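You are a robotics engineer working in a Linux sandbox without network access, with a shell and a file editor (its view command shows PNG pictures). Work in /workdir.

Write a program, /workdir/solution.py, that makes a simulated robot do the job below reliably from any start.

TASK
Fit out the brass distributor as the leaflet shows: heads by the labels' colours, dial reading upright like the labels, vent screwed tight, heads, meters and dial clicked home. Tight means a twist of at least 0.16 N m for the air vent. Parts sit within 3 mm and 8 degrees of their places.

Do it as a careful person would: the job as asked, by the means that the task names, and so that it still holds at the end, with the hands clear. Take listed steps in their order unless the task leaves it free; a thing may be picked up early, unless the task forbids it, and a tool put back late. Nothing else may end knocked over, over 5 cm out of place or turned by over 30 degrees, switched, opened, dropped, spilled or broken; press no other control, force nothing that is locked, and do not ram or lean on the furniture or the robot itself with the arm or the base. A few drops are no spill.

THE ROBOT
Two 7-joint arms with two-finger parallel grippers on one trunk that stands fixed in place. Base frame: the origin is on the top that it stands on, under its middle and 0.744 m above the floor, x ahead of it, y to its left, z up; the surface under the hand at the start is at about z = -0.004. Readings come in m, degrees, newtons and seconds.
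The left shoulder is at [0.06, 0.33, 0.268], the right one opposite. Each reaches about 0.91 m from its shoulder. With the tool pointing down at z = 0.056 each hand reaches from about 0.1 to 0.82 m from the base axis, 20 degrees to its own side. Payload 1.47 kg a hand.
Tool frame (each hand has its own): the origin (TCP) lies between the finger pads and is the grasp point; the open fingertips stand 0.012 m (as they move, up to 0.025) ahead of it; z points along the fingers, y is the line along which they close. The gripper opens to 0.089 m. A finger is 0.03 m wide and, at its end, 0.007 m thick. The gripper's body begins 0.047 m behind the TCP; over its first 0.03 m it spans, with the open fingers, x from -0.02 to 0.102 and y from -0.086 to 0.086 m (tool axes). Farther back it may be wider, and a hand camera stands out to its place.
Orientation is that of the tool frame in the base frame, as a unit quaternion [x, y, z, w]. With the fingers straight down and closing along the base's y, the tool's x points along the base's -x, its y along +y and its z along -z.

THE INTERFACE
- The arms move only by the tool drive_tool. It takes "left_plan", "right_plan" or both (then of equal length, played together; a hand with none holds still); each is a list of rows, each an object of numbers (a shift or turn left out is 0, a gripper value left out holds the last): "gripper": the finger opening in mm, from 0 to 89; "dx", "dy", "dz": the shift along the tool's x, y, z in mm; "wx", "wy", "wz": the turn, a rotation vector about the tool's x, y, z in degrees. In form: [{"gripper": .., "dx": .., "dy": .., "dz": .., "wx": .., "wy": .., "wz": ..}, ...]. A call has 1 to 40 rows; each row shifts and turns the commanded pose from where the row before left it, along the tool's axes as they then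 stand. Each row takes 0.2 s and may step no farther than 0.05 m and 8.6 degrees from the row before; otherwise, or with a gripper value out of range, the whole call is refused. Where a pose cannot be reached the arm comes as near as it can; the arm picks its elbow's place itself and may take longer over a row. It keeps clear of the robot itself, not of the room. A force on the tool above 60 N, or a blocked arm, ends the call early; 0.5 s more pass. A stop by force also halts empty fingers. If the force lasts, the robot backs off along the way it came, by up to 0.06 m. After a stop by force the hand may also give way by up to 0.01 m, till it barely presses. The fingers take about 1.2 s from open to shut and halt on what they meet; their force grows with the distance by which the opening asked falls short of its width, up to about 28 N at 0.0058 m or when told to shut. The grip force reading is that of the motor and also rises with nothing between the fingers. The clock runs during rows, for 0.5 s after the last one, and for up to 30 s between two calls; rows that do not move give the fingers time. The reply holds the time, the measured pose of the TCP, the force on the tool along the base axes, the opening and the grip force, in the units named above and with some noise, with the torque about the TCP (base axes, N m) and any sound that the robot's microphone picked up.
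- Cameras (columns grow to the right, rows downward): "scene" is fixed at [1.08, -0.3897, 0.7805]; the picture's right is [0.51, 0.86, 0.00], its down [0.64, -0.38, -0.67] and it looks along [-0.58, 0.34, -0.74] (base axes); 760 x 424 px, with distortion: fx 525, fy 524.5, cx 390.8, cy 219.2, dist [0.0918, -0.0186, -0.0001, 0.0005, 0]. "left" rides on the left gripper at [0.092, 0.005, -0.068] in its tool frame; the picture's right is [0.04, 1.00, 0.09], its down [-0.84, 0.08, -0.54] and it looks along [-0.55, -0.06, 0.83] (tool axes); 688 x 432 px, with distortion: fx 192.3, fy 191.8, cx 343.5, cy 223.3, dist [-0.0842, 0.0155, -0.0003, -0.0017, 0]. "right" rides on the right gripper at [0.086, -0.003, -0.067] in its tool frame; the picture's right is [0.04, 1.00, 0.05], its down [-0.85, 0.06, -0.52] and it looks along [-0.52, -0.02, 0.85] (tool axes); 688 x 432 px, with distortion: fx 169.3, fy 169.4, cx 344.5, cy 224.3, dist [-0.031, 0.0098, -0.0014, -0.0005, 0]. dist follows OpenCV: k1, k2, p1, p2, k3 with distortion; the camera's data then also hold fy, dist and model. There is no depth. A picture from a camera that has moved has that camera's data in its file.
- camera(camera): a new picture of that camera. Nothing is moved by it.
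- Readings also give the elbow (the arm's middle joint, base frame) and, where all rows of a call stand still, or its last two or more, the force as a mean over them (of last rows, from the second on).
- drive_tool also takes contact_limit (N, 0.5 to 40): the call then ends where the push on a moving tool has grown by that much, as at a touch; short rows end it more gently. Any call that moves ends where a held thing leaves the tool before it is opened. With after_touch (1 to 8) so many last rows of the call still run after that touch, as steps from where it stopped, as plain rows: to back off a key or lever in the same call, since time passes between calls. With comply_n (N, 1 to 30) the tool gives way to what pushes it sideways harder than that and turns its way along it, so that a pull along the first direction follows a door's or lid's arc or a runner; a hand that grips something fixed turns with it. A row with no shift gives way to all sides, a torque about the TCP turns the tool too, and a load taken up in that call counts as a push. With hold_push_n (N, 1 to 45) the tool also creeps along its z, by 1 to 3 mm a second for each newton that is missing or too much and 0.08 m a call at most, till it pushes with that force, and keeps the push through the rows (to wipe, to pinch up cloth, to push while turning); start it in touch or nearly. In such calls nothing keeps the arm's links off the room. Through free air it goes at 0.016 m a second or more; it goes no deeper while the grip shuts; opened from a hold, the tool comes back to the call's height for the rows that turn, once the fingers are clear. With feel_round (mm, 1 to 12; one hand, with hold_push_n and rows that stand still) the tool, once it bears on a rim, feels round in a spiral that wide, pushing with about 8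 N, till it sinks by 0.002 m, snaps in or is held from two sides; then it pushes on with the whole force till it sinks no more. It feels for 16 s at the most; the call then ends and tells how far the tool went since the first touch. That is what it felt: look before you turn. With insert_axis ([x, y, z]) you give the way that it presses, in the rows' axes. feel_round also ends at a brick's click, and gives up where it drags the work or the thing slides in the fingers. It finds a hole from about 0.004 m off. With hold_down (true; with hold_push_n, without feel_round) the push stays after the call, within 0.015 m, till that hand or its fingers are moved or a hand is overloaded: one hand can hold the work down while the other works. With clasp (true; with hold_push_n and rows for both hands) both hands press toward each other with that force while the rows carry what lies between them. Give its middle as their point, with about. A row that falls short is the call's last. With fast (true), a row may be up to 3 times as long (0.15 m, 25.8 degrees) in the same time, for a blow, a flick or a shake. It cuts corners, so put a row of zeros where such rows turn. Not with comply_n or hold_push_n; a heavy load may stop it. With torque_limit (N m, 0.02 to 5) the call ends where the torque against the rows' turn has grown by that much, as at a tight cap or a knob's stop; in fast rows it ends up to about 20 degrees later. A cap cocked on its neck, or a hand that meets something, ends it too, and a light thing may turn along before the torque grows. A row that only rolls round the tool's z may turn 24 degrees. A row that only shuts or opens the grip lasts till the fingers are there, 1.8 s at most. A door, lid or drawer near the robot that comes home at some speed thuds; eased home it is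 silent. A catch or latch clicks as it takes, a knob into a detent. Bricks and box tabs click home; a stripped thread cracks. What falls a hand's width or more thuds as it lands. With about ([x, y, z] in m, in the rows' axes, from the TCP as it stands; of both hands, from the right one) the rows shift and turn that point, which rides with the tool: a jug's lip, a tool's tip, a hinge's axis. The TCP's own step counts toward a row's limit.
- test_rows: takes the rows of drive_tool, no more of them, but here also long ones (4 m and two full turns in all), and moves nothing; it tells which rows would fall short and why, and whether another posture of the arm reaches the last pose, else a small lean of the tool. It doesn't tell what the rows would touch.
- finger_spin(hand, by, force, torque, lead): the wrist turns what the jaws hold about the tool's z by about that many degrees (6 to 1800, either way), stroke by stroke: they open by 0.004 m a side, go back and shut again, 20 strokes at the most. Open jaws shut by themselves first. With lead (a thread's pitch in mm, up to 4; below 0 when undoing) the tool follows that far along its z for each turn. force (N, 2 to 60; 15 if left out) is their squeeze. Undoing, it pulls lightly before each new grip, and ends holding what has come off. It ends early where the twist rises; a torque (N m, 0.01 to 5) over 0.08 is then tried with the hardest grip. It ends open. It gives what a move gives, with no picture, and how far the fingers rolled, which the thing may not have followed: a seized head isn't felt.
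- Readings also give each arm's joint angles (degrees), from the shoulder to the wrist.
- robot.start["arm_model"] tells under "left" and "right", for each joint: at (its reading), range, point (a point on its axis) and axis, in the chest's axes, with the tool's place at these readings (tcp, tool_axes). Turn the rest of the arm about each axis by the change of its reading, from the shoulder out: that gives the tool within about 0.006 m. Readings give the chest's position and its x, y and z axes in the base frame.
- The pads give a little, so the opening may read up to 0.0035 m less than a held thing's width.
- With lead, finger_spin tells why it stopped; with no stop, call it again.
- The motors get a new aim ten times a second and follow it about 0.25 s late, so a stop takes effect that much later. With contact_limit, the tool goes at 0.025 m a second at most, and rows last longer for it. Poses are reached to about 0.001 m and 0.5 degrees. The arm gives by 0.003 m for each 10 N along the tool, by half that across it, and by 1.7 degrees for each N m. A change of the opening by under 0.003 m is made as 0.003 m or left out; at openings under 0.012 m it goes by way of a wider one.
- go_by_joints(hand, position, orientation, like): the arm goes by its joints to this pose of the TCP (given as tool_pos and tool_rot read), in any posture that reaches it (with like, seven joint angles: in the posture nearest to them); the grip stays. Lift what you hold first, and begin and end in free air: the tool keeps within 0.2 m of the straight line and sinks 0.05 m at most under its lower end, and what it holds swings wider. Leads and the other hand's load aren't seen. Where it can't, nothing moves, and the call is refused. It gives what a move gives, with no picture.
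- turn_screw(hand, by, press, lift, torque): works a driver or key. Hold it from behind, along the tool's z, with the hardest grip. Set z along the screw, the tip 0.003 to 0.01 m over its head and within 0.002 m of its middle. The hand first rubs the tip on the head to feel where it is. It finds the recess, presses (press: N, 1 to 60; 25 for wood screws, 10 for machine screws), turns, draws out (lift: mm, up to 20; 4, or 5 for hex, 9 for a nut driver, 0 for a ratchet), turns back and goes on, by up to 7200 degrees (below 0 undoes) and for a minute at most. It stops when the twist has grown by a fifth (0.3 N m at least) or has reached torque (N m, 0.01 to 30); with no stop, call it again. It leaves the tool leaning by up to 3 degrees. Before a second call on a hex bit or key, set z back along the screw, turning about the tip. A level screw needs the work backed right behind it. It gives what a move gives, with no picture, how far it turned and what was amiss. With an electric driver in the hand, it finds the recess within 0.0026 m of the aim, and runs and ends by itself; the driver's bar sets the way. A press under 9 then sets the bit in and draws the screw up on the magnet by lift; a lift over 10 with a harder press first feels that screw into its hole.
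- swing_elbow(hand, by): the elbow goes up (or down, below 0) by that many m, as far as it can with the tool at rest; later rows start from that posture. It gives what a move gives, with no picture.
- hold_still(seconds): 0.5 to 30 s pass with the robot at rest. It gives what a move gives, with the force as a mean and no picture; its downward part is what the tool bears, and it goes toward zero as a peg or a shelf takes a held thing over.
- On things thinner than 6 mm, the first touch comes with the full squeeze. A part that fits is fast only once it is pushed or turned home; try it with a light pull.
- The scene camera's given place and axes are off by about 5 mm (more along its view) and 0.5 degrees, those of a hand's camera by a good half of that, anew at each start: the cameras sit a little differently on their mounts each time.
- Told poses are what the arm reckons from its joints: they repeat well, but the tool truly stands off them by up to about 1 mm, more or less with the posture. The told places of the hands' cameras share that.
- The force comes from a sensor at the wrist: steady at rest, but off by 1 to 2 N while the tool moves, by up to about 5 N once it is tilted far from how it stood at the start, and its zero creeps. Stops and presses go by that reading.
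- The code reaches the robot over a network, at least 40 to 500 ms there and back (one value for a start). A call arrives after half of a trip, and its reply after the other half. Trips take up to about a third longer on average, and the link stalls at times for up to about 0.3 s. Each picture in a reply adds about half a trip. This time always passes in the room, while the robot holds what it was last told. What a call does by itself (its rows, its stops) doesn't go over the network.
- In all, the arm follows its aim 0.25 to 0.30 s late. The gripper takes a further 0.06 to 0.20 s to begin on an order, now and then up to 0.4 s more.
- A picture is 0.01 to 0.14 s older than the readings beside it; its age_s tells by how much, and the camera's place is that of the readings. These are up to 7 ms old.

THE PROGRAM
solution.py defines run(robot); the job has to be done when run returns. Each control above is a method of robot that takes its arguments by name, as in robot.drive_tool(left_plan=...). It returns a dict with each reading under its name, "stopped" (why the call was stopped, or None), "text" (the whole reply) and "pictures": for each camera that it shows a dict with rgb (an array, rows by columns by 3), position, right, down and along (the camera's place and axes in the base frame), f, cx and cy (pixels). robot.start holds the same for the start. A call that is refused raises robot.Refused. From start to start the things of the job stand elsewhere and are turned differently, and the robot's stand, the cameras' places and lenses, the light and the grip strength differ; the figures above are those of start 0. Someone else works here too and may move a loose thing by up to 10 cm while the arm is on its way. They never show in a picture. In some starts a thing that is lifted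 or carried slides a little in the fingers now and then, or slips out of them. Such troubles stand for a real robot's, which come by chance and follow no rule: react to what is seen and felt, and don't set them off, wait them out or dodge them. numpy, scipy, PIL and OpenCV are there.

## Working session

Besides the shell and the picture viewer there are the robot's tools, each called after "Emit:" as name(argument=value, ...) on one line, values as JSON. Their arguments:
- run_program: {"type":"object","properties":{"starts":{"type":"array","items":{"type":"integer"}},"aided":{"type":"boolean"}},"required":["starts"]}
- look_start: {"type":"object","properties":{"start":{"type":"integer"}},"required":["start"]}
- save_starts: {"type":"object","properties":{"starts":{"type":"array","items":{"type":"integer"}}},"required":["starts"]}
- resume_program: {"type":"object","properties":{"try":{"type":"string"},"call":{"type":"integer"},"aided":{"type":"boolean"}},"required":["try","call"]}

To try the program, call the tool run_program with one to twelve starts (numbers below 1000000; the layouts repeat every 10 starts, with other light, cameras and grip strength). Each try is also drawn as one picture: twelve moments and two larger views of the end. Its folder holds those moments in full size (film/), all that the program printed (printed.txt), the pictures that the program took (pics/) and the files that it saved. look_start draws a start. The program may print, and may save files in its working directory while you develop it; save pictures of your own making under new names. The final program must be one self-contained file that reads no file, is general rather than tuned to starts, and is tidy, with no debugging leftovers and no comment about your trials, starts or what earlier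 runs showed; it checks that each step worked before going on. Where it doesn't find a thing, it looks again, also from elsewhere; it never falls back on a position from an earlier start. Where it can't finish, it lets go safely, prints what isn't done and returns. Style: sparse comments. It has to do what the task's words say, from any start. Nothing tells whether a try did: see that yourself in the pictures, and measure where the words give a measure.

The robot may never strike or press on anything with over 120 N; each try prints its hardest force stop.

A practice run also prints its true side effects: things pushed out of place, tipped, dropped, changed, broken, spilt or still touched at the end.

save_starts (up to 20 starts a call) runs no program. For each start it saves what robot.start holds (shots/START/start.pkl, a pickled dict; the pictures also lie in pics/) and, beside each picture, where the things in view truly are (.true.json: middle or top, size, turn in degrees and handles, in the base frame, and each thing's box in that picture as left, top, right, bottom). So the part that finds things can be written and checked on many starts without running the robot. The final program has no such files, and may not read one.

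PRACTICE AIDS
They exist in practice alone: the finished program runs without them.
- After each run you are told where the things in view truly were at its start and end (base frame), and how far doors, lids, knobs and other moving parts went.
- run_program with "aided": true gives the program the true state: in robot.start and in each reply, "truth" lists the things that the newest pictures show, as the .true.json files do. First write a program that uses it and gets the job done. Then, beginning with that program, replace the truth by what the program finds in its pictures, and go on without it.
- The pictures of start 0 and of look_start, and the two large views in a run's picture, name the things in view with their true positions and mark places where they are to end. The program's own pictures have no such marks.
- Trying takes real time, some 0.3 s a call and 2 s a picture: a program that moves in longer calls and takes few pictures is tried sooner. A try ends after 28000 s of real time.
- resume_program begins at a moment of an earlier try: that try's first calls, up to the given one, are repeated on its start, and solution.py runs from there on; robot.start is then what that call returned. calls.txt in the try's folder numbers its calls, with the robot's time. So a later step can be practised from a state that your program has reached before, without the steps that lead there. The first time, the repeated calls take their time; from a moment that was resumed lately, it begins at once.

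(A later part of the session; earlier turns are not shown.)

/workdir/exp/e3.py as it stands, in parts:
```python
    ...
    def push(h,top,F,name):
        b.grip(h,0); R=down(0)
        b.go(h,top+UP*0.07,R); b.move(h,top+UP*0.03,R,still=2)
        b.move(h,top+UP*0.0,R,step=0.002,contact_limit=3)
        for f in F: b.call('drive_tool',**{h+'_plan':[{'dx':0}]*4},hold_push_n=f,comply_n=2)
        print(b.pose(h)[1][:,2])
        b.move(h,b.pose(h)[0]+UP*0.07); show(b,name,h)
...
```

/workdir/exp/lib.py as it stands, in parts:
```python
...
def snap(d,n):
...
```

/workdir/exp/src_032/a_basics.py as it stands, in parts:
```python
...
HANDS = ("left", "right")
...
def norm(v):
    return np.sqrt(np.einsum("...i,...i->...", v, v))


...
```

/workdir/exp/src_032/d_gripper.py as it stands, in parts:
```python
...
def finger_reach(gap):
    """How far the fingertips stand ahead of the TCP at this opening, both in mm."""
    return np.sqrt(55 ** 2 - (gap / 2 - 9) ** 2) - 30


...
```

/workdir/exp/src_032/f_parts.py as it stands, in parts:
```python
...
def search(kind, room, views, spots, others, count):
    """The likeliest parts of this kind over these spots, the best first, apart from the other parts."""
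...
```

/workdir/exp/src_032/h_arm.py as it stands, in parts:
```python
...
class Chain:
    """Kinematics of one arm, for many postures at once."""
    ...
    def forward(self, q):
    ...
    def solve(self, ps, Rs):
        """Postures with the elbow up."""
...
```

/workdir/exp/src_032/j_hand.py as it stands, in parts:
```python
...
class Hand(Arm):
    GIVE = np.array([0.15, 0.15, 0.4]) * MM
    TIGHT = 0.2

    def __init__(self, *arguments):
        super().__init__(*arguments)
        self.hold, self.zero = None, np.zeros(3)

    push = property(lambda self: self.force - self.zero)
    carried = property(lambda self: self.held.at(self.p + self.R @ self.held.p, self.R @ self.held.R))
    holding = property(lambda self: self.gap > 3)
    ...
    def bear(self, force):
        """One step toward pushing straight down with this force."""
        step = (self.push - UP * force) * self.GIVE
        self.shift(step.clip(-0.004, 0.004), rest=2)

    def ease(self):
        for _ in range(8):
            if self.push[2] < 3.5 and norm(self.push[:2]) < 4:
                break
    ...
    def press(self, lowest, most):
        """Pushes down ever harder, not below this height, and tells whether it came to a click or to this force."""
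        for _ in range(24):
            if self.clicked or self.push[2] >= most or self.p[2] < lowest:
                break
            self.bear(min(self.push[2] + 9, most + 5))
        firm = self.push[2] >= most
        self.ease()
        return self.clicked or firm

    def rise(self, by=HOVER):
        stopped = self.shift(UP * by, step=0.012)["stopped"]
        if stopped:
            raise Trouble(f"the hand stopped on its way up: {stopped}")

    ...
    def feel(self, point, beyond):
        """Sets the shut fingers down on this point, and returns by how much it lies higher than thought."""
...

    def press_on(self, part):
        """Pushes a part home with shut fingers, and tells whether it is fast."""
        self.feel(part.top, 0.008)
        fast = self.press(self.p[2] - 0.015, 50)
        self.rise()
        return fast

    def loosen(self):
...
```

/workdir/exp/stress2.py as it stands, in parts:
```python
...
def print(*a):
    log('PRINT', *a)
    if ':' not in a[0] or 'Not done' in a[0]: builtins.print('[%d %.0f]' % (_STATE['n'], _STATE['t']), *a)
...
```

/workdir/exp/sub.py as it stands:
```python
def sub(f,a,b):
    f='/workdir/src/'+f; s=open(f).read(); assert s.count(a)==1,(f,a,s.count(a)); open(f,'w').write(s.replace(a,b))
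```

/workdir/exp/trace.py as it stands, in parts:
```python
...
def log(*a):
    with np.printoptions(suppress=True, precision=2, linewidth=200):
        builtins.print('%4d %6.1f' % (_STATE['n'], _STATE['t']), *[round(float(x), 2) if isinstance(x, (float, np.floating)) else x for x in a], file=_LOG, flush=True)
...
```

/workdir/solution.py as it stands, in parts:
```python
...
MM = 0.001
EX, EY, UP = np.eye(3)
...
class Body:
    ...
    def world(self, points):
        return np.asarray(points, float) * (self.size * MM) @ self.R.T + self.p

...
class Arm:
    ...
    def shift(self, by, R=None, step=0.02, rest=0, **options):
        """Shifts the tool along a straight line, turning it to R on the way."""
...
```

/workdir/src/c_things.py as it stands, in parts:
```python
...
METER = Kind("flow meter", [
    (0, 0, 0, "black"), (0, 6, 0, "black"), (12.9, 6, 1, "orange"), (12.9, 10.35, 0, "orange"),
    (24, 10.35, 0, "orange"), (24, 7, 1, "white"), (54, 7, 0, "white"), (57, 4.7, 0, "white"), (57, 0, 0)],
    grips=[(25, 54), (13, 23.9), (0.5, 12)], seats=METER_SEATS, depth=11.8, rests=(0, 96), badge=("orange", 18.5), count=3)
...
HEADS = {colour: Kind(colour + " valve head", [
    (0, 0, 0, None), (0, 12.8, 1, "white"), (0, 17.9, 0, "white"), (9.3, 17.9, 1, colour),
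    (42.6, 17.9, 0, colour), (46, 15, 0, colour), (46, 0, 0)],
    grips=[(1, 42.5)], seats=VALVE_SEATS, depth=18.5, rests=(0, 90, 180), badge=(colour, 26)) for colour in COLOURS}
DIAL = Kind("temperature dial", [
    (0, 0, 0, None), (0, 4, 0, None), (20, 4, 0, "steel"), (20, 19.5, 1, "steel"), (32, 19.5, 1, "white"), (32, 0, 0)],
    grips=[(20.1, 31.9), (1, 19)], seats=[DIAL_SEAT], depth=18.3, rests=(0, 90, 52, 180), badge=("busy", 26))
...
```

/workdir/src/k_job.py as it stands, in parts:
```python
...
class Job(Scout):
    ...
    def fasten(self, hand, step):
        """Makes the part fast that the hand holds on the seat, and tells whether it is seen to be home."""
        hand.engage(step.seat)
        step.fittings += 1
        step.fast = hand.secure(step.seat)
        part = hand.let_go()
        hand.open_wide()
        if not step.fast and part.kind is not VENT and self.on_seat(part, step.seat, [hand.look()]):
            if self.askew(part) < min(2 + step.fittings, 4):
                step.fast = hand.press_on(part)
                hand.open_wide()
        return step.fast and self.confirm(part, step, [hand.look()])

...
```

```bash
cd /workdir && awk '$1>=632 && $1<=669' runs/034_start156/log.txt | cut -c1-190; cat > exp/snaps.py <<'E'
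import glob,re,sys
for d in sorted(sum([glob.glob('runs/%s_start*'%a) for a in sys.argv[1:]],[])):
    try: L=open(d+'/log.txt').read().splitlines()
    except Exception: continue
    out=[];F=[];kind='?'
    for l in L:
        m=re.search(r'(?:INSPECT|HELD) (\w+)',l)
        if m: kind=m[1][0]
        m=re.search(r'F \[([-\d.]+), ([-\d.]+), ([-\d.]+)\] gap ([-\d.]+)',l)
        if m:
            F.append(float(m[3]))
            if 'snap' in l: out.append('%s%s%.0f'%(kind,'*' if float(m[4])<3 else '',max(F[-3:])))
        if 'SECURE' in l and 'snap' not in l and kind in 'frgb': out.append('(%s no %.0f)'%(kind,max(F[-14:])))
    print(d[5:],' '.join(out))
E
python3 exp/snaps.py '01[2-9]' 031 034
```

```text
 632 1251.4    dt l {d: [0.0, 0, 0]} [551.6 438.2 118.4] F [0.0, 0.2, 0.0] gap 80.1 
 633 1251.4    cam left
 633 1251.4 INSPECT blue valve head 0.81 [586.5  418.33  23.09] ERR [-0.5  0.3 -0.9] tilt 1/0
 634 1254.3    go l {q: [-10, 23, 0, 113, -1, 44, -54], dq: 0} [586.5 418.7  76. ] F [0.0, 0.2, -0.6] gap 80.1 
 635 1255.4    dt l {d: [0.0, 0, 0]} [586.5 418.5  76.5] F [0.4, 0.3, -0.4] gap 80.1 
 636 1255.4    cam left
 636 1255.4 APPROACH cost 0.94 w 36.11 lean 0 moved [-0.03  0.07 -0.01] 0.81 ERR [-0.5  0.4 -0.9] tilt 1/0
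 637 1257.9    dt l {d: [0.0, 0, 0], g: 50} [586.5 418.5  76.4] F [0.3, 0.2, -0.4] gap 50.0 
 638 1260.6    dt l {contact_limit: 3.0, d: [0.2, 0.4, 34.8]} [586.3 418.6  41. ] F [0.1, 0.4, -0.2] gap 50.0 
 639 1262.3    dt l {contact_limit: 3.0, d: [0.4, 0.1, 4.4]} [586.7 418.4  37.4] F [0.0, 0.3, -0.4] gap 50.0 
 640 1264.2    dt l {d: [0.0, 0, 0], g: 0} [586.8 418.4  37.5] F [0.0, 0.2, -0.1] gap 35.2 
 641 1266.0    dt l {d: [-0.2, -0.4, -50.0]} [587.  417.8  87.2] F [0.2, 0.4, -0.2] gap 35.2 
 642 1267.4    go l {q: [-10, 18, 1, 111, -1, 51, -54], dq: 0} [586.  417.8 126.9] F [0.2, 0.2, -0.2] gap 35.2 
 643 1269.3    go l {q: [32, 7, 2, 125, -1, 47, -11], dq: 2} [450.   63.9 133.8] F [-0.1, 0.1, -0.6] gap 35.2 
 644 1270.4    dt l {d: [0.0, 0, 0]} [450.4  63.6 134.2] F [-0.1, 0.1, -0.4] gap 35.2 
 645 1270.4    cam left
 645 1270.4 HELD blue valve head ERR [-0.5  0.8 -0.2] tilt 1/1
 645 1270.4 TRACK None [486.74  39.56  -0.11] -166.89 DERR [-0.8 -0.5 -0. ] 0.1
 646 1273.7    dt l {contact_limit: 3.0, d: [-0.4, 0.8, 30.4]} [449.7  64.  102.9] F [-0.1, 0.3, -0.3] gap 35.2 
 647 1276.1    dt l {contact_limit: 3.0, d: [0.4, 0.5, 28.6]} [450.4  63.7  96.9] F [-0.3, 0.4, 0.6] gap 35.2 {'stopped': 'stopped in row 8 (left hand): TOUCH'}
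 647 1276.1 BRING blue valve head [-0.35 -0.23 -1.9 ] 
 648 1277.8    dt l {contact_limit: 6.0, d: [-0.2, 0.3, 20.7]} [450.4  63.8  96.8] F [0.0, 0.3, 0.3] gap 35.2 {'stopped': 'stopped in row 4 (left hand): TOUCH'}
 649 1279.6    dt l {contact_limit: 2.5, d: [-0.0, 3.5, -0.0]} [450.1  63.3  96.9] F [0.5, 1.1, 0.2] gap 35.2 {'stopped': 'stopped in row 4 (left hand): TOUCH'}
 650 1281.6    dt l {contact_limit: 2.5, d: [-0.2, -4.1, 0.1]} [451.8  64.4  97.3] F [-0.5, 0.5, 0.4] gap 35.2 {'stopped': 'stopped in row 6 (left hand): TOUCH'}
 651 1282.7    dt l {d: [-0.2, 1.0, 0.2]} [450.4  63.8  97.2] F [0.0, 0.2, -0.4] gap 35.2 
 651 1282.7 ENGAGE blue valve head [-0.38 -0.33 -1.6 ] 
 652 1284.2    dt l {d: [-0.0, 0.0, 3.6]} [450.6  63.8  96.8] F [-2.0, 1.8, 5.5] gap 35.2 
 653 1285.7    dt l {d: [-0.4, 0.1, 3.6]} [451.   63.3  96.2] F [-4.4, 3.0, 12.2] gap 35.2 
 654 1287.2    dt l {d: [-0.8, 0.2, 3.6]} [451.9  62.7  95.4] F [-3.0, 1.5, 15.5] gap 35.2 
 655 1288.6    dt l {d: [-0.5, 0.2, 3.6]} [451.5  62.6  86.5] F [2.8, -1.0, 4.1] gap 35.2 
 656 1290.1    dt l {d: [0.4, -0.1, 3.6]} [451.7  63.2  84.2] F [-0.4, 0.5, 7.8] gap 35.2 
 657 1291.6    dt l {d: [-0.1, 0.0, 3.6]} [451.8  63.2  83.7] F [-3.6, 2.6, 15.2] gap 35.2 
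 658 1293.1    dt l {d: [-0.7, 0.2, 3.6]} [451.5  63.1  83. ] F [-3.8, 3.2, 19.3] gap 35.2 
 659 1294.5    dt l {d: [-0.8, 0.2, 3.6]} [451.7  63.   82.4] F [-6.5, 4.9, 25.2] gap 35.2 
 660 1296.0    dt l {d: [-1.3, 0.3, 3.6]} [452.1  62.6  80.7] F [-4.1, 3.2, 27.0] gap 35.2 
 661 1297.5    dt l {d: [-0.9, 0.2, 3.6]} [452.3  62.3  78.3] F [-2.6, 2.6, 28.2] gap 35.2 
 662 1299.0    dt l {d: [-0.6, 0.1, 3.6]} [452.8  62.4  74.5] F [-1.6, 1.1, 27.1] gap 35.2 
 663 1300.5    dt l {d: [-0.1, -0.0, -4.0]} [452.8  62.4  74.5] F [1.3, -0.8, 19.6] gap 35.2 
 664 1302.0    dt l {d: [0.4, -0.1, -4.0]} [452.8  62.4  74.5] F [5.3, -3.3, 11.2] gap 35.2 
 665 1303.4    dt l {d: [1.1, -0.3, -4.0]} [452.7  62.4  74.6] F [6.1, -4.6, 4.3] gap 35.2 
 666 1304.9    dt l {d: [1.2, -0.2, -1.2]} [452.6  62.5  74.6] F [6.6, -4.2, 0.9] gap 35.2 
 667 1306.4    dt l {d: [1.2, -0.3, 0.1]} [452.6  62.6  74.6] F [3.4, -2.8, 2.5] gap 35.2 
 668 1307.9    dt l {d: [0.7, -0.1, -0.5]} [452.6  62.6  74.6] F [2.3, -1.0, 3.4] gap 35.2 
 669 1309.4    dt l {d: [0.4, -0.2, -0.9]} [452.7  62.5  74.7] F [1.6, -2.2, 2.0] gap 35.2 
 669 1309.4 SECURE blue valve head [ -2.35   1.99 -23.93] 
012_start1 
012_start33 f1 f0 f-0 r6 g12
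012_start38 f32 f35 f37
012_start44 f20 f15 f17 r12 g12 b7 t7
012_start47 f28 f31 (f no 35) f*39 r22 g20 b18 t*40
012_start5 
012_start6 f4 f4 f4 r14 g17 b14 t*13
013_start1 f22 f26 f18 r19 g9 b19 t*11
013_start35 f9 f6 f11 r21 (g no 24) g*35 b18 t*24
013_start38 f26 (f no 35) f*39 f37 r6 g4 b4 t*16
013_start5 (f no 37) f*38 f32 f36 r4 g4 b5 t1
013_start52 f35 f16 f23 r19 g14 b16 t*19
013_start59 f21 f22 f22 r18 g12 b11 t*29
014_start60 
014_start61 f12 f15 f12
014_start62 f20 (f no 35) f*42
014_start63 
014_start64 
014_start66 f16 f10
014_start67 f10 f11 f12 r11 g17 b13 t*6
014_start69 
015_start60 (f no 36) f*35 f34 (f no 37) f*41 r15 g12 b13 t*39
015_start61 
015_start62 f24 f21 (f no 35) f*39 r24 g16 b30 t*32
015_start63 
015_start65 f-0 f0 f0
015_start66 f14
015_start67 f10 f11 f11 r10 g17 b13 t7
015_start68 f36 f35 f37
016_start60 (f no 38) f*42 (f no 36) f*39 (f no 36) f*41
016_start62 f25 f22 (f no 37) f*40 r24 g16 b30 t*31 t*38
016_start63 f18 f13 f17 r27 g19 b22 t-0
016_start64 f14 f26 f17 r20 g20 b16 t*40
016_start66 f16 f10 f11 r15 g21 b16 t*18
016_start69 f7 f5 f8 r20 g18 (b no 22) b*20 t*38
017_start60 
018_start100 f25 f34 (f no 37) f*37 r31 g32 b23 t6
018_start101 f0 f-0 f-0 r6 g5 b0 t*39
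018_start103 (f no 35) f*41 (f no 36) f*35 f36 r4 g7 b8 t*17
018_start105 f36 f34 f25 r14 g13 b20 t*15
018_start106 f28 f20 f28 r24 g30 b28 t1
018_start107 f-0 f22 f13 r19 g20 b21 t*27
019_start108 f37 f32 f32 r18 g18 b13 t*39
019_start109 (f no 35) f*39 f26 f26 r24 g18 b18 t*11
019_start112 f0 f0 f9 r5 g5 b9 t*33
019_start114 f14 f11 f4 r21 g23 b17 t*36
019_start118 f20 f17 f18 (r no 13) r*25 g9 b28 t*11
019_start119 f26 f24 f12 r30 (g no 26) g*31 (b no 24) b*34 t*24
019_start122 (f no 36) f*35 f31 f30 r15 g12 b13 t6
019_start124 f16 f16 f12 r4 g8 b4 t*12
031_start136 f14 f15 f18 r18 g18 b22 t*18
031_start140 (f no 36) f*33 f26 f26 r14 g13 b16 t*18
031_start141 f12 f12 f13 (r no 36) r*35 g30 b32 t*11
031_start148 (f no 36) f*35 f32 f30 r16 g17 b21 t*22
031_start149 (f no 36) f*39 (f no 36) f*47 f37 r15 g9 b15 t*16
034_start155 (f no 36) f*39 (f no 37) f*38 (f no 36) f*42 (r no 19) r*33 (g no 28) g*29 b14 t*40
034_start156 f20 f15 f16 (r no 28) r*50 g20 (b no 28) b*50 t*19
```

```bash
cd /workdir && export OMP_NUM_THREADS=1 OPENBLAS_NUM_THREADS=1 && cat > exp/give.py <<'E'
exec(open('/workdir/exp/lib.py').read())
from scipy.optimize import nnls
s=pickle.load(open('shots/0/start.pkl','rb')); CH={h[0]:Chain(s['arm_model'][h],np.array(s['chest position']),np.array(s['chest axes'])) for h in HANDS}
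D=[]
for d in sorted(sum([glob.glob('runs/%s_start*'%a) for a in ('01[4-9]','031','034')],[])):
    try: L=open(d+'/log.txt').read().splitlines()
    except Exception: continue
    q={};prev=None
    for l in L:
        m=re.search(r'go (\w) \{q: (\[[^\]]*\])',l)
        if m: q[m[1]]=np.radians(eval(m[2]))
        m=re.search(r'dt (\w) \{d: (\[[^\]]*\])\} \[([^\]]*)\] F (\[[^\]]*\]) gap ([-\d.]+) $',l)
        if not m: prev=None; continue
        h,dd,p,F,g=m[1],np.array(eval(m[2])),np.array(m[3].split(),float),np.array(eval(m[4])),float(m[5])
        if prev and 3<abs(dd[2])<4.1 and min(F[2],prev[1][2])>3 and norm(p-prev[0])<0.7:
            t,R,jo,ax=CH[h].forward(q[h][None]); D.append((np.cross(ax[0],t-jo[0]),R[0]@dd-(p-prev[0]),prev[1]-F,g,d))
        prev=(p,F)
J,X,F,G=(np.array([x[k] for x in D]) for k in range(4)); print(len(D))
for name,sel in (('all',G>-9),('shut',G<3),('held',G>3)):
    A=np.concatenate([J*np.einsum('nji,ni->nj',J,F)[...,None],F[:,None]],1)[sel].transpose(0,2,1).reshape(-1,8); c,_=nnls(A,X[sel].ravel())
    print(name,sel.sum(),c,'res mm',(A@c-X[sel].ravel()).reshape(-1,3).std(0))
    C=np.einsum('j,nja,njb->nab',c[:7],J,J)+c[7]*np.eye(3); Fp=np.linalg.solve(C,X[...,None])[...,0]
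    print('   force res',(Fp-F)[sel].std(0),'old model',(X/[.15,.15,.4]-F)[sel].std(0),'F',F[sel].std(0),'eig',np.percentile(np.linalg.eigvalsh(C),[5,50,95],axis=0).ravel())
E
python3 exp/give.py
```

```text
846
all 846 [0.    1.065 0.    1.303 0.    0.    0.    0.194] res mm [0.309 0.244 0.459]
   force res [1.112 1.008 0.87 ] old model [5.316 4.027 3.511] F [2.258 1.591 5.693] eig [0.194 0.22  0.791 0.194 0.244 0.884 0.194 0.246 0.995]
shut 273 [0.    1.03  0.    1.422 0.    0.    0.    0.199] res mm [0.278 0.235 0.477]
   force res [1.026 0.992 0.842] old model [5.088 4.257 3.764] F [1.974 1.521 5.525] eig [0.199 0.227 0.828 0.199 0.25  0.913 0.199 0.252 1.01 ]
held 573 [0.    1.098 0.    1.218 0.    0.    0.    0.189] res mm [0.318 0.245 0.45 ]
   force res [1.154 1.022 0.883] old model [5.42  3.908 3.381] F [2.382 1.623 5.769] eig [0.189 0.215 0.766 0.189 0.238 0.865 0.189 0.241 0.988]
```

```bash
cd /workdir && export OMP_NUM_THREADS=1 OPENBLAS_NUM_THREADS=1 && cat > exp/t3.py <<'E'
exec(open('/workdir/exp/lib.py').read())
K={'f':METER,'r':HEADS['red'],'g':HEADS['red'],'b':HEADS['red'],'t':DIAL}; O=collections.defaultdict(list)
for d in sorted(sum([glob.glob('runs/%s_start*'%a) for a in ('01[4-9]','031','034')],[])):
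    try: L=open(d+'/log.txt').read().splitlines(); S=pickle.load(open(d+'/snap.pkl','rb'))
    except Exception: continue
    Z=[]
    for i,l in enumerate(L):
        m=re.search(r'(?:INSPECT|HELD) (\w+)',l)
        if m: kind=m[1][0]
        m=re.search(r'([-\d.]+) ?\] F \[[^\]]*\] gap ([-\d.]+)',l)
        if m:
            Z.append(float(m[1]))
            if 'snap' in l and float(m[2])<3:
                n=int(l.split()[0]); p,R,size=[s for s in S if s['n']<=n][-1]['D']; k=K[kind]
                home=p[2]*1000+(k.seats[0][2]-k.depth+k.shape.length)*size+finger_reach(0)
                O[k.name].append((round(float(Z[-2]-home),1),round(float(Z[-1]-home),1)))
for k,v in O.items(): print(k,v)
E
python3 exp/t3.py
```

```text
flow meter [(0.6, -0.1), (0.3, -0.2), (-0.7, -0.8), (0.1, -0.5), (-0.7, -1.5), (-0.6, -1.2), (-0.8, -1.2), (0.1, -0.7), (0.6, 0.0), (-2.0, -2.7), (-1.1, -2.0), (0.5, -0.1), (0.6, -0.3), (0.1, -1.0), (0.2, -0.2), (0.8, 0.1), (0.9, 0.3), (0.3, -0.4), (-0.3, -0.9), (-1.2, -1.5)]
temperature dial [(-1.1, -2.3), (0.3, -0.9), (-1.2, -2.1), (-1.1, -1.9), (-1.1, -2.0), (-0.2, -1.1), (-0.9, -2.2), (-0.2, -1.0), (0.5, -0.6), (0.3, -0.7), (-0.0, -0.6), (-1.3, -2.2), (-0.2, -0.8), (0.6, -0.3), (-1.3, -2.2), (0.2, -0.8), (0.3, -0.7), (0.3, -0.7), (0.3, -0.8), (-1.7, -2.8), (0.2, -0.8), (0.8, -0.3), (0.3, -0.7), (0.1, -0.7), (-0.4, -0.9), (-1.5, -2.3)]
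red valve head [(3.7, -0.4), (-0.8, -1.5), (4.0, -0.3), (3.7, -0.1), (4.2, 1.4), (1.7, -1.6), (3.1, -0.9), (3.5, 0.7), (3.8, -0.6)]
```

```bash
cd /workdir && python3 - <<'E'
import sys; sys.path.insert(0,'exp')
from sub import sub
sub('j_hand.py','''    GIVE = np.array([0.15, 0.15, 0.4]) * MM
''','''    TOOL_GIVE, JOINT_GIVE = 0.00019, 0.00117
''')
sub('j_hand.py','''        """One step toward pushing straight down with this force."""
        step = (self.push - UP * force) * self.GIVE
        self.shift(step.clip(-0.004, 0.004), rest=2)

    def ease(self):
        for _ in range(8):
''','''        """One step toward pushing straight down with this force, allowing for the give of shoulder and elbow."""
        p, _, joints, axes = self.chain.forward(self.q[None])
        levers = np.cross(axes[0], p - joints[0])[[1, 3]]
        step = (self.TOOL_GIVE * np.eye(3) + self.JOINT_GIVE * levers.T @ levers) @ (self.push - UP * force)
        self.shift(step / max(1, norm(step) / 0.0055), rest=2)

    def ease(self):
        for _ in range(12):
''')
sub('j_hand.py','''        """Pushes down ever harder, not below this height, and tells whether it came to a click or to this force."""''',
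'''        """Pushes down ever harder till a click, not below this height, and tells whether it came to this force."""''')
sub('j_hand.py','''            self.bear(min(self.push[2] + 9, most + 5))
        firm = self.push[2] >= most
        self.ease()
        return self.clicked or firm
''','''            self.bear(min(self.push[2] + 5, most + 2))
        firm = self.push[2] >= most
        self.ease()
        return firm
''')
sub('j_hand.py','''    def press_on(self, part):
        """Pushes a part home with shut fingers, and tells whether it is fast."""
        self.feel(part.top, 0.008)
        fast = self.press(self.p[2] - 0.015, 50)
        self.rise()
        return fast
''','''    def press_on(self, part, seat):
        """Pushes a part home with shut fingers, and tells whether it clicks or is felt to be all the way down."""
        home = self.room.distributor.world(seat + UP * (part.shape.length - part.kind.depth))[2] + finger_reach(0) * MM
        self.feel(part.top, 0.008)
        down = self.press(home - 0.01, 47) and self.p[2] < home + 0.0016
        self.rise()
        return down or self.clicked
''')
sub('k_job.py','hand.press_on(part)','hand.press_on(part, step.seat)')
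E
./mk.sh exp/dbg.py && grep -n "GIVE\|press_on\|self.press(" solution.py
```

```text
1429:    TOOL_GIVE, JOINT_GIVE = 0.00019, 0.00117
1457:        step = (self.TOOL_GIVE * np.eye(3) + self.JOINT_GIVE * levers.T @ levers) @ (self.push - UP * force)
1671:        self.press(self.home_height(seat) - 0.003, 5 if kind in (INSERT, DIAL) else 35)
1674:    def press_on(self, part, seat):
1678:        down = self.press(home - 0.01, 47) and self.p[2] < home + 0.0016
1942:                step.fast = hand.press_on(part, step.seat)
```

Emit:
run_program(starts=[155,156,149,119,60], aided=true)

```text
start 155: the program ran to its end; ended at 1588 s after 845 calls; force stops 0; side effects: none; picture: runs/035_start155/film.png
truly, at the start (base frame, m): brass distributor middle [0.517, -0.116, 0.031], turned 176.0 degrees; valve insert middle [0.661, -0.314, 0.017], turned -156.0 degrees; valve insert middle [0.589, -0.413, 0.017], turned 61.0 degrees; valve insert middle [0.665, -0.482, 0.008], turned 59.0 degrees; red valve head middle [0.505, 0.081, 0.017], turned -74.0 degrees; flow meter middle [0.495, -0.269, 0.009], turned -14.0 degrees; green valve head middle [0.526, 0.212, 0.017], turned 22.0 degrees; flow meter middle [0.456, -0.312, 0.008], turned 49.0 degrees; blue valve head middle [0.633, 0.248, 0.013], turned -14.0 degrees; flow meter middle [0.547, -0.453, 0.008], turned -64.0 degrees; air vent middle [0.408, 0.103, 0.014], turned 54.0 degrees; temperature dial middle [0.378, 0.221, 0.015], turned -38.0 degrees; distributor leaflet middle [0.222, -0.162, 0.123], turned 103.0 degrees; distributor parts board middle [0.516, -0.096, 0.005], turned 100.0 degrees
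truly, at the end (base frame, m): brass distributor middle [0.516, -0.116, 0.031], turned 177.0 degrees; red valve head middle [0.613, -0.089, 0.066], turned -108.0 degrees; flow meter middle [0.546, -0.167, 0.074], turned 7.0 degrees; green valve head middle [0.551, -0.086, 0.066], turned -52.0 degrees; flow meter middle [0.485, -0.163, 0.073], turned 9.0 degrees; blue valve head middle [0.489, -0.082, 0.066], turned -15.0 degrees; flow meter middle [0.608, -0.17, 0.074], turned 112.0 degrees; air vent middle [0.418, -0.159, 0.068], turned 86.0 degrees; temperature dial middle [0.423, -0.079, 0.061], turned 177.0 degrees
[144 376] air vent: tightened with 0.42 N m
[845 1588] The distributor is fitted out.

start 156: the program ran to its end; ended at 1310 s after 666 calls; force stops 1, the hardest at 60 N; side effects: none; picture: runs/035_start156/film.png
truly, at the start (base frame, m): brass distributor middle [0.487, 0.04, 0.032], turned -167.0 degrees; valve insert middle [0.608, -0.313, 0.002], turned -58.0 degrees; valve insert middle [0.591, -0.225, 0.019], turned -100.0 degrees; valve insert middle [0.633, -0.206, 0.019], turned 90.0 degrees; red valve head middle [0.518, 0.188, 0.019], turned 66.0 degrees; flow meter middle [0.466, -0.101, 0.032], turned 89.0 degrees; green valve head middle [0.549, 0.291, 0.019], turned -35.0 degrees; flow meter middle [0.455, -0.134, 0.011], turned -28.0 degrees; blue valve head middle [0.586, 0.418, 0.024], turned 89.0 degrees; flow meter middle [0.43, -0.202, 0.011], turned -11.0 degrees; air vent middle [0.422, 0.206, 0.016], turned 126.0 degrees; temperature dial middle [0.47, 0.289, 0.017], turned -128.0 degrees; distributor parts board middle [0.522, 0.087, 0.007], turned 89.0 degrees; distributor leaflet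 middle [0.184, -0.015, 0.125], turned 91.0 degrees
truly, at the end (base frame, m): brass distributor middle [0.485, 0.04, 0.032], turned -167.0 degrees; red valve head middle [0.569, 0.093, 0.068], turned 44.0 degrees; flow meter middle [0.587, 0.014, 0.076], turned 87.0 degrees; green valve head middle [0.509, 0.079, 0.067], turned 10.0 degrees; flow meter middle [0.468, -0.014, 0.074], turned 70.0 degrees; blue valve head middle [0.449, 0.064, 0.066], turned 118.0 degrees; flow meter middle [0.528, 0.0, 0.075], turned 116.0 degrees; air vent middle [0.403, -0.029, 0.067], turned 77.0 degrees; temperature dial middle [0.385, 0.049, 0.06], turned -166.0 degrees
[162 387] air vent: tightened with 0.37 N m
[666 1309] The distributor is fitted out.

start 149: the program ran to its end; ended at 1287 s after 717 calls; force stops 0; side effects: none; picture: runs/035_start149/film.png
truly, at the start (base frame, m): brass distributor middle [0.468, -0.122, 0.039], turned 154.0 degrees; valve insert middle [0.617, -0.332, 0.024], turned 177.0 degrees; valve insert middle [0.615, -0.381, 0.024], turned 141.0 degrees; valve insert middle [0.509, -0.285, 0.024], turned 63.0 degrees; red valve head middle [0.54, 0.079, 0.024], turned -58.0 degrees; flow meter middle [0.42, -0.324, 0.016], turned 48.0 degrees; green valve head middle [0.502, 0.153, 0.024], turned 171.0 degrees; flow meter middle [0.413, -0.361, 0.016], turned 171.0 degrees; blue valve head middle [0.625, 0.288, 0.016], turned 19.0 degrees; flow meter middle [0.438, -0.467, 0.016], turned 170.0 degrees; air vent middle [0.395, 0.119, 0.021], turned -123.0 degrees; temperature dial middle [0.411, 0.246, 0.022], turned -19.0 degrees; distributor parts board middle [0.495, -0.105, 0.012], turned 91.0 degrees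; distributor leaflet middle [0.17, 0.001, 0.13], turned 91.0 degrees
truly, at the end (base frame, m): brass distributor middle [0.467, -0.122, 0.039], turned 154.0 degrees; red valve head middle [0.569, -0.136, 0.075], turned -119.0 degrees; flow meter middle [0.475, -0.182, 0.082], turned 123.0 degrees; green valve head middle [0.512, -0.108, 0.075], turned -132.0 degrees; flow meter middle [0.532, -0.21, 0.082], turned -4.0 degrees; blue valve head middle [0.455, -0.08, 0.075], turned -121.0 degrees; flow meter middle [0.419, -0.154, 0.082], turned -97.0 degrees; air vent middle [0.358, -0.123, 0.077], turned 163.0 degrees; temperature dial middle [0.394, -0.049, 0.069], turned 154.0 degrees
[139 347] air vent: tightened with 0.44 N m
[717 1287] The distributor is fitted out.

start 119: the program ran to its end; ended at 1286 s after 751 calls; force stops 0; side effects: none; picture: runs/035_start119/film.png
truly, at the start (base frame, m): brass distributor middle [0.468, -0.122, 0.039], turned 154.0 degrees; valve insert middle [0.617, -0.332, 0.024], turned 177.0 degrees; valve insert middle [0.615, -0.381, 0.024], turned 141.0 degrees; valve insert middle [0.509, -0.285, 0.024], turned 63.0 degrees; red valve head middle [0.541, 0.077, 0.024], turned -58.0 degrees; flow meter middle [0.419, -0.323, 0.016], turned 69.0 degrees; green valve head middle [0.526, 0.149, 0.024], turned -10.0 degrees; flow meter middle [0.417, -0.364, 0.016], turned -68.0 degrees; blue valve head middle [0.624, 0.287, 0.016], turned -71.0 degrees; flow meter middle [0.438, -0.467, 0.016], turned 170.0 degrees; air vent middle [0.391, 0.113, 0.021], turned -123.0 degrees; temperature dial middle [0.411, 0.246, 0.022], turned -19.0 degrees; distributor leaflet middle [0.17,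 0.001, 0.13], turned 91.0 degrees; distributor parts board middle [0.495, -0.105, 0.012], turned 91.0 degrees
truly, at the end (base frame, m): brass distributor middle [0.467, -0.122, 0.039], turned 154.0 degrees; red valve head middle [0.568, -0.136, 0.075], turned -111.0 degrees; flow meter middle [0.475, -0.182, 0.082], turned 133.0 degrees; green valve head middle [0.511, -0.107, 0.075], turned -39.0 degrees; flow meter middle [0.531, -0.21, 0.082], turned 93.0 degrees; blue valve head middle [0.455, -0.079, 0.075], turned -102.0 degrees; flow meter middle [0.418, -0.153, 0.082], turned -98.0 degrees; air vent middle [0.357, -0.123, 0.077], turned -162.0 degrees; temperature dial middle [0.394, -0.049, 0.069], turned 156.0 degrees
[164 360] air vent: tightened with 0.45 N m
[751 1286] The distributor is fitted out.

start 60: the program ran to its end; ended at 1625 s after 809 calls; force stops 0; side effects: none; picture: runs/035_start60/film.png
truly, at the start (base frame, m): brass distributor middle [0.496, -0.067, 0.036], turned -81.0 degrees; valve insert middle [0.643, -0.298, 0.022], turned -136.0 degrees; valve insert middle [0.666, -0.381, 0.022], turned 61.0 degrees; valve insert middle [0.559, -0.318, 0.022], turned 129.0 degrees; red valve head middle [0.6, 0.101, 0.022], turned -46.0 degrees; flow meter middle [0.517, -0.27, 0.014], turned -24.0 degrees; green valve head middle [0.472, 0.168, 0.022], turned -158.0 degrees; flow meter middle [0.447, -0.355, 0.014], turned -174.0 degrees; blue valve head middle [0.602, 0.224, 0.018], turned 50.0 degrees; flow meter middle [0.464, -0.404, 0.014], turned 44.0 degrees; air vent middle [0.393, 0.103, 0.019], turned 30.0 degrees; temperature dial middle [0.381, 0.248, 0.02], turned -167.0 degrees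; distributor parts board middle [0.51, -0.076, 0.011], turned 98.0 degrees; distributor leaflet middle [0.214, -0.027, 0.129], turned 106.0 degrees
truly, at the end (base frame, m): brass distributor middle [0.496, -0.067, 0.036], turned -81.0 degrees; red valve head middle [0.451, 0.02, 0.072], turned 68.0 degrees; flow meter middle [0.529, 0.032, 0.078], turned 28.0 degrees; green valve head middle [0.46, -0.04, 0.071], turned -18.0 degrees; flow meter middle [0.539, -0.028, 0.078], turned 23.0 degrees; blue valve head middle [0.469, -0.1, 0.071], turned 44.0 degrees; flow meter middle [0.548, -0.088, 0.078], turned 71.0 degrees; air vent middle [0.558, -0.153, 0.073], turned -112.0 degrees; temperature dial middle [0.479, -0.165, 0.066], turned -80.0 degrees
[170 408] air vent: tightened with 0.43 N m
[809 1624] The distributor is fitted out.
```

```bash
cd /workdir && export OMP_NUM_THREADS=1 OPENBLAS_NUM_THREADS=1 && python3 exp/snaps.py 035 2>&1 | tail -60; ls runs | tail -20
```

```text
035_start119 f24 f20 f10 (r no 28) r*31 (g no 28) g*31 b32 t*21
035_start149 f35 (f no 36) f*41 f34 r13 g12 b18 t*12
035_start155 (f no 35) f*37 (f no 36) f*34 (f no 36) f*37 (r no 25) r*22 (g no 25) g*27 b16 t*41
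035_start156 f14 f14 f16 r30 g20 b26 t*14
035_start60 f33 (f no 36) f*42 f33 r12 g12 b10 t*35
030_start137
031_start136
031_start140
031_start141
031_start148
031_start149
032_start150
032_start151
032_start152
032_start153
032_start155
032_start156
032_start157
034_start155
034_start156
035_start119
035_start149
035_start155
035_start156
035_start60
```

```bash
cd /workdir && cat mk.sh && ./mk.sh && wc solution.py && python3 -c "import ast;ast.parse(open('solution.py').read());print('ok')" && grep -n "open(\|truth\|dbg\|imwrite\|pickle" solution.py; cp solution.py exp/final_036.py; cp -r src exp/src_036
```

```text
#!/bin/bash
python3 - "$@" <<'P'
import glob,sys
s='\n\n\n'.join(open(f).read().strip('\n') for f in sorted(glob.glob('src/*.py')))+'\n'
if sys.argv[1:]: s+='\n\n'+open('exp/trace.py').read()+''.join(open(f).read() for f in sys.argv[1:])
open('solution.py','w').write(s)
P
python3 -m py_compile solution.py
  2034  12670 101822 solution.py
ok
```

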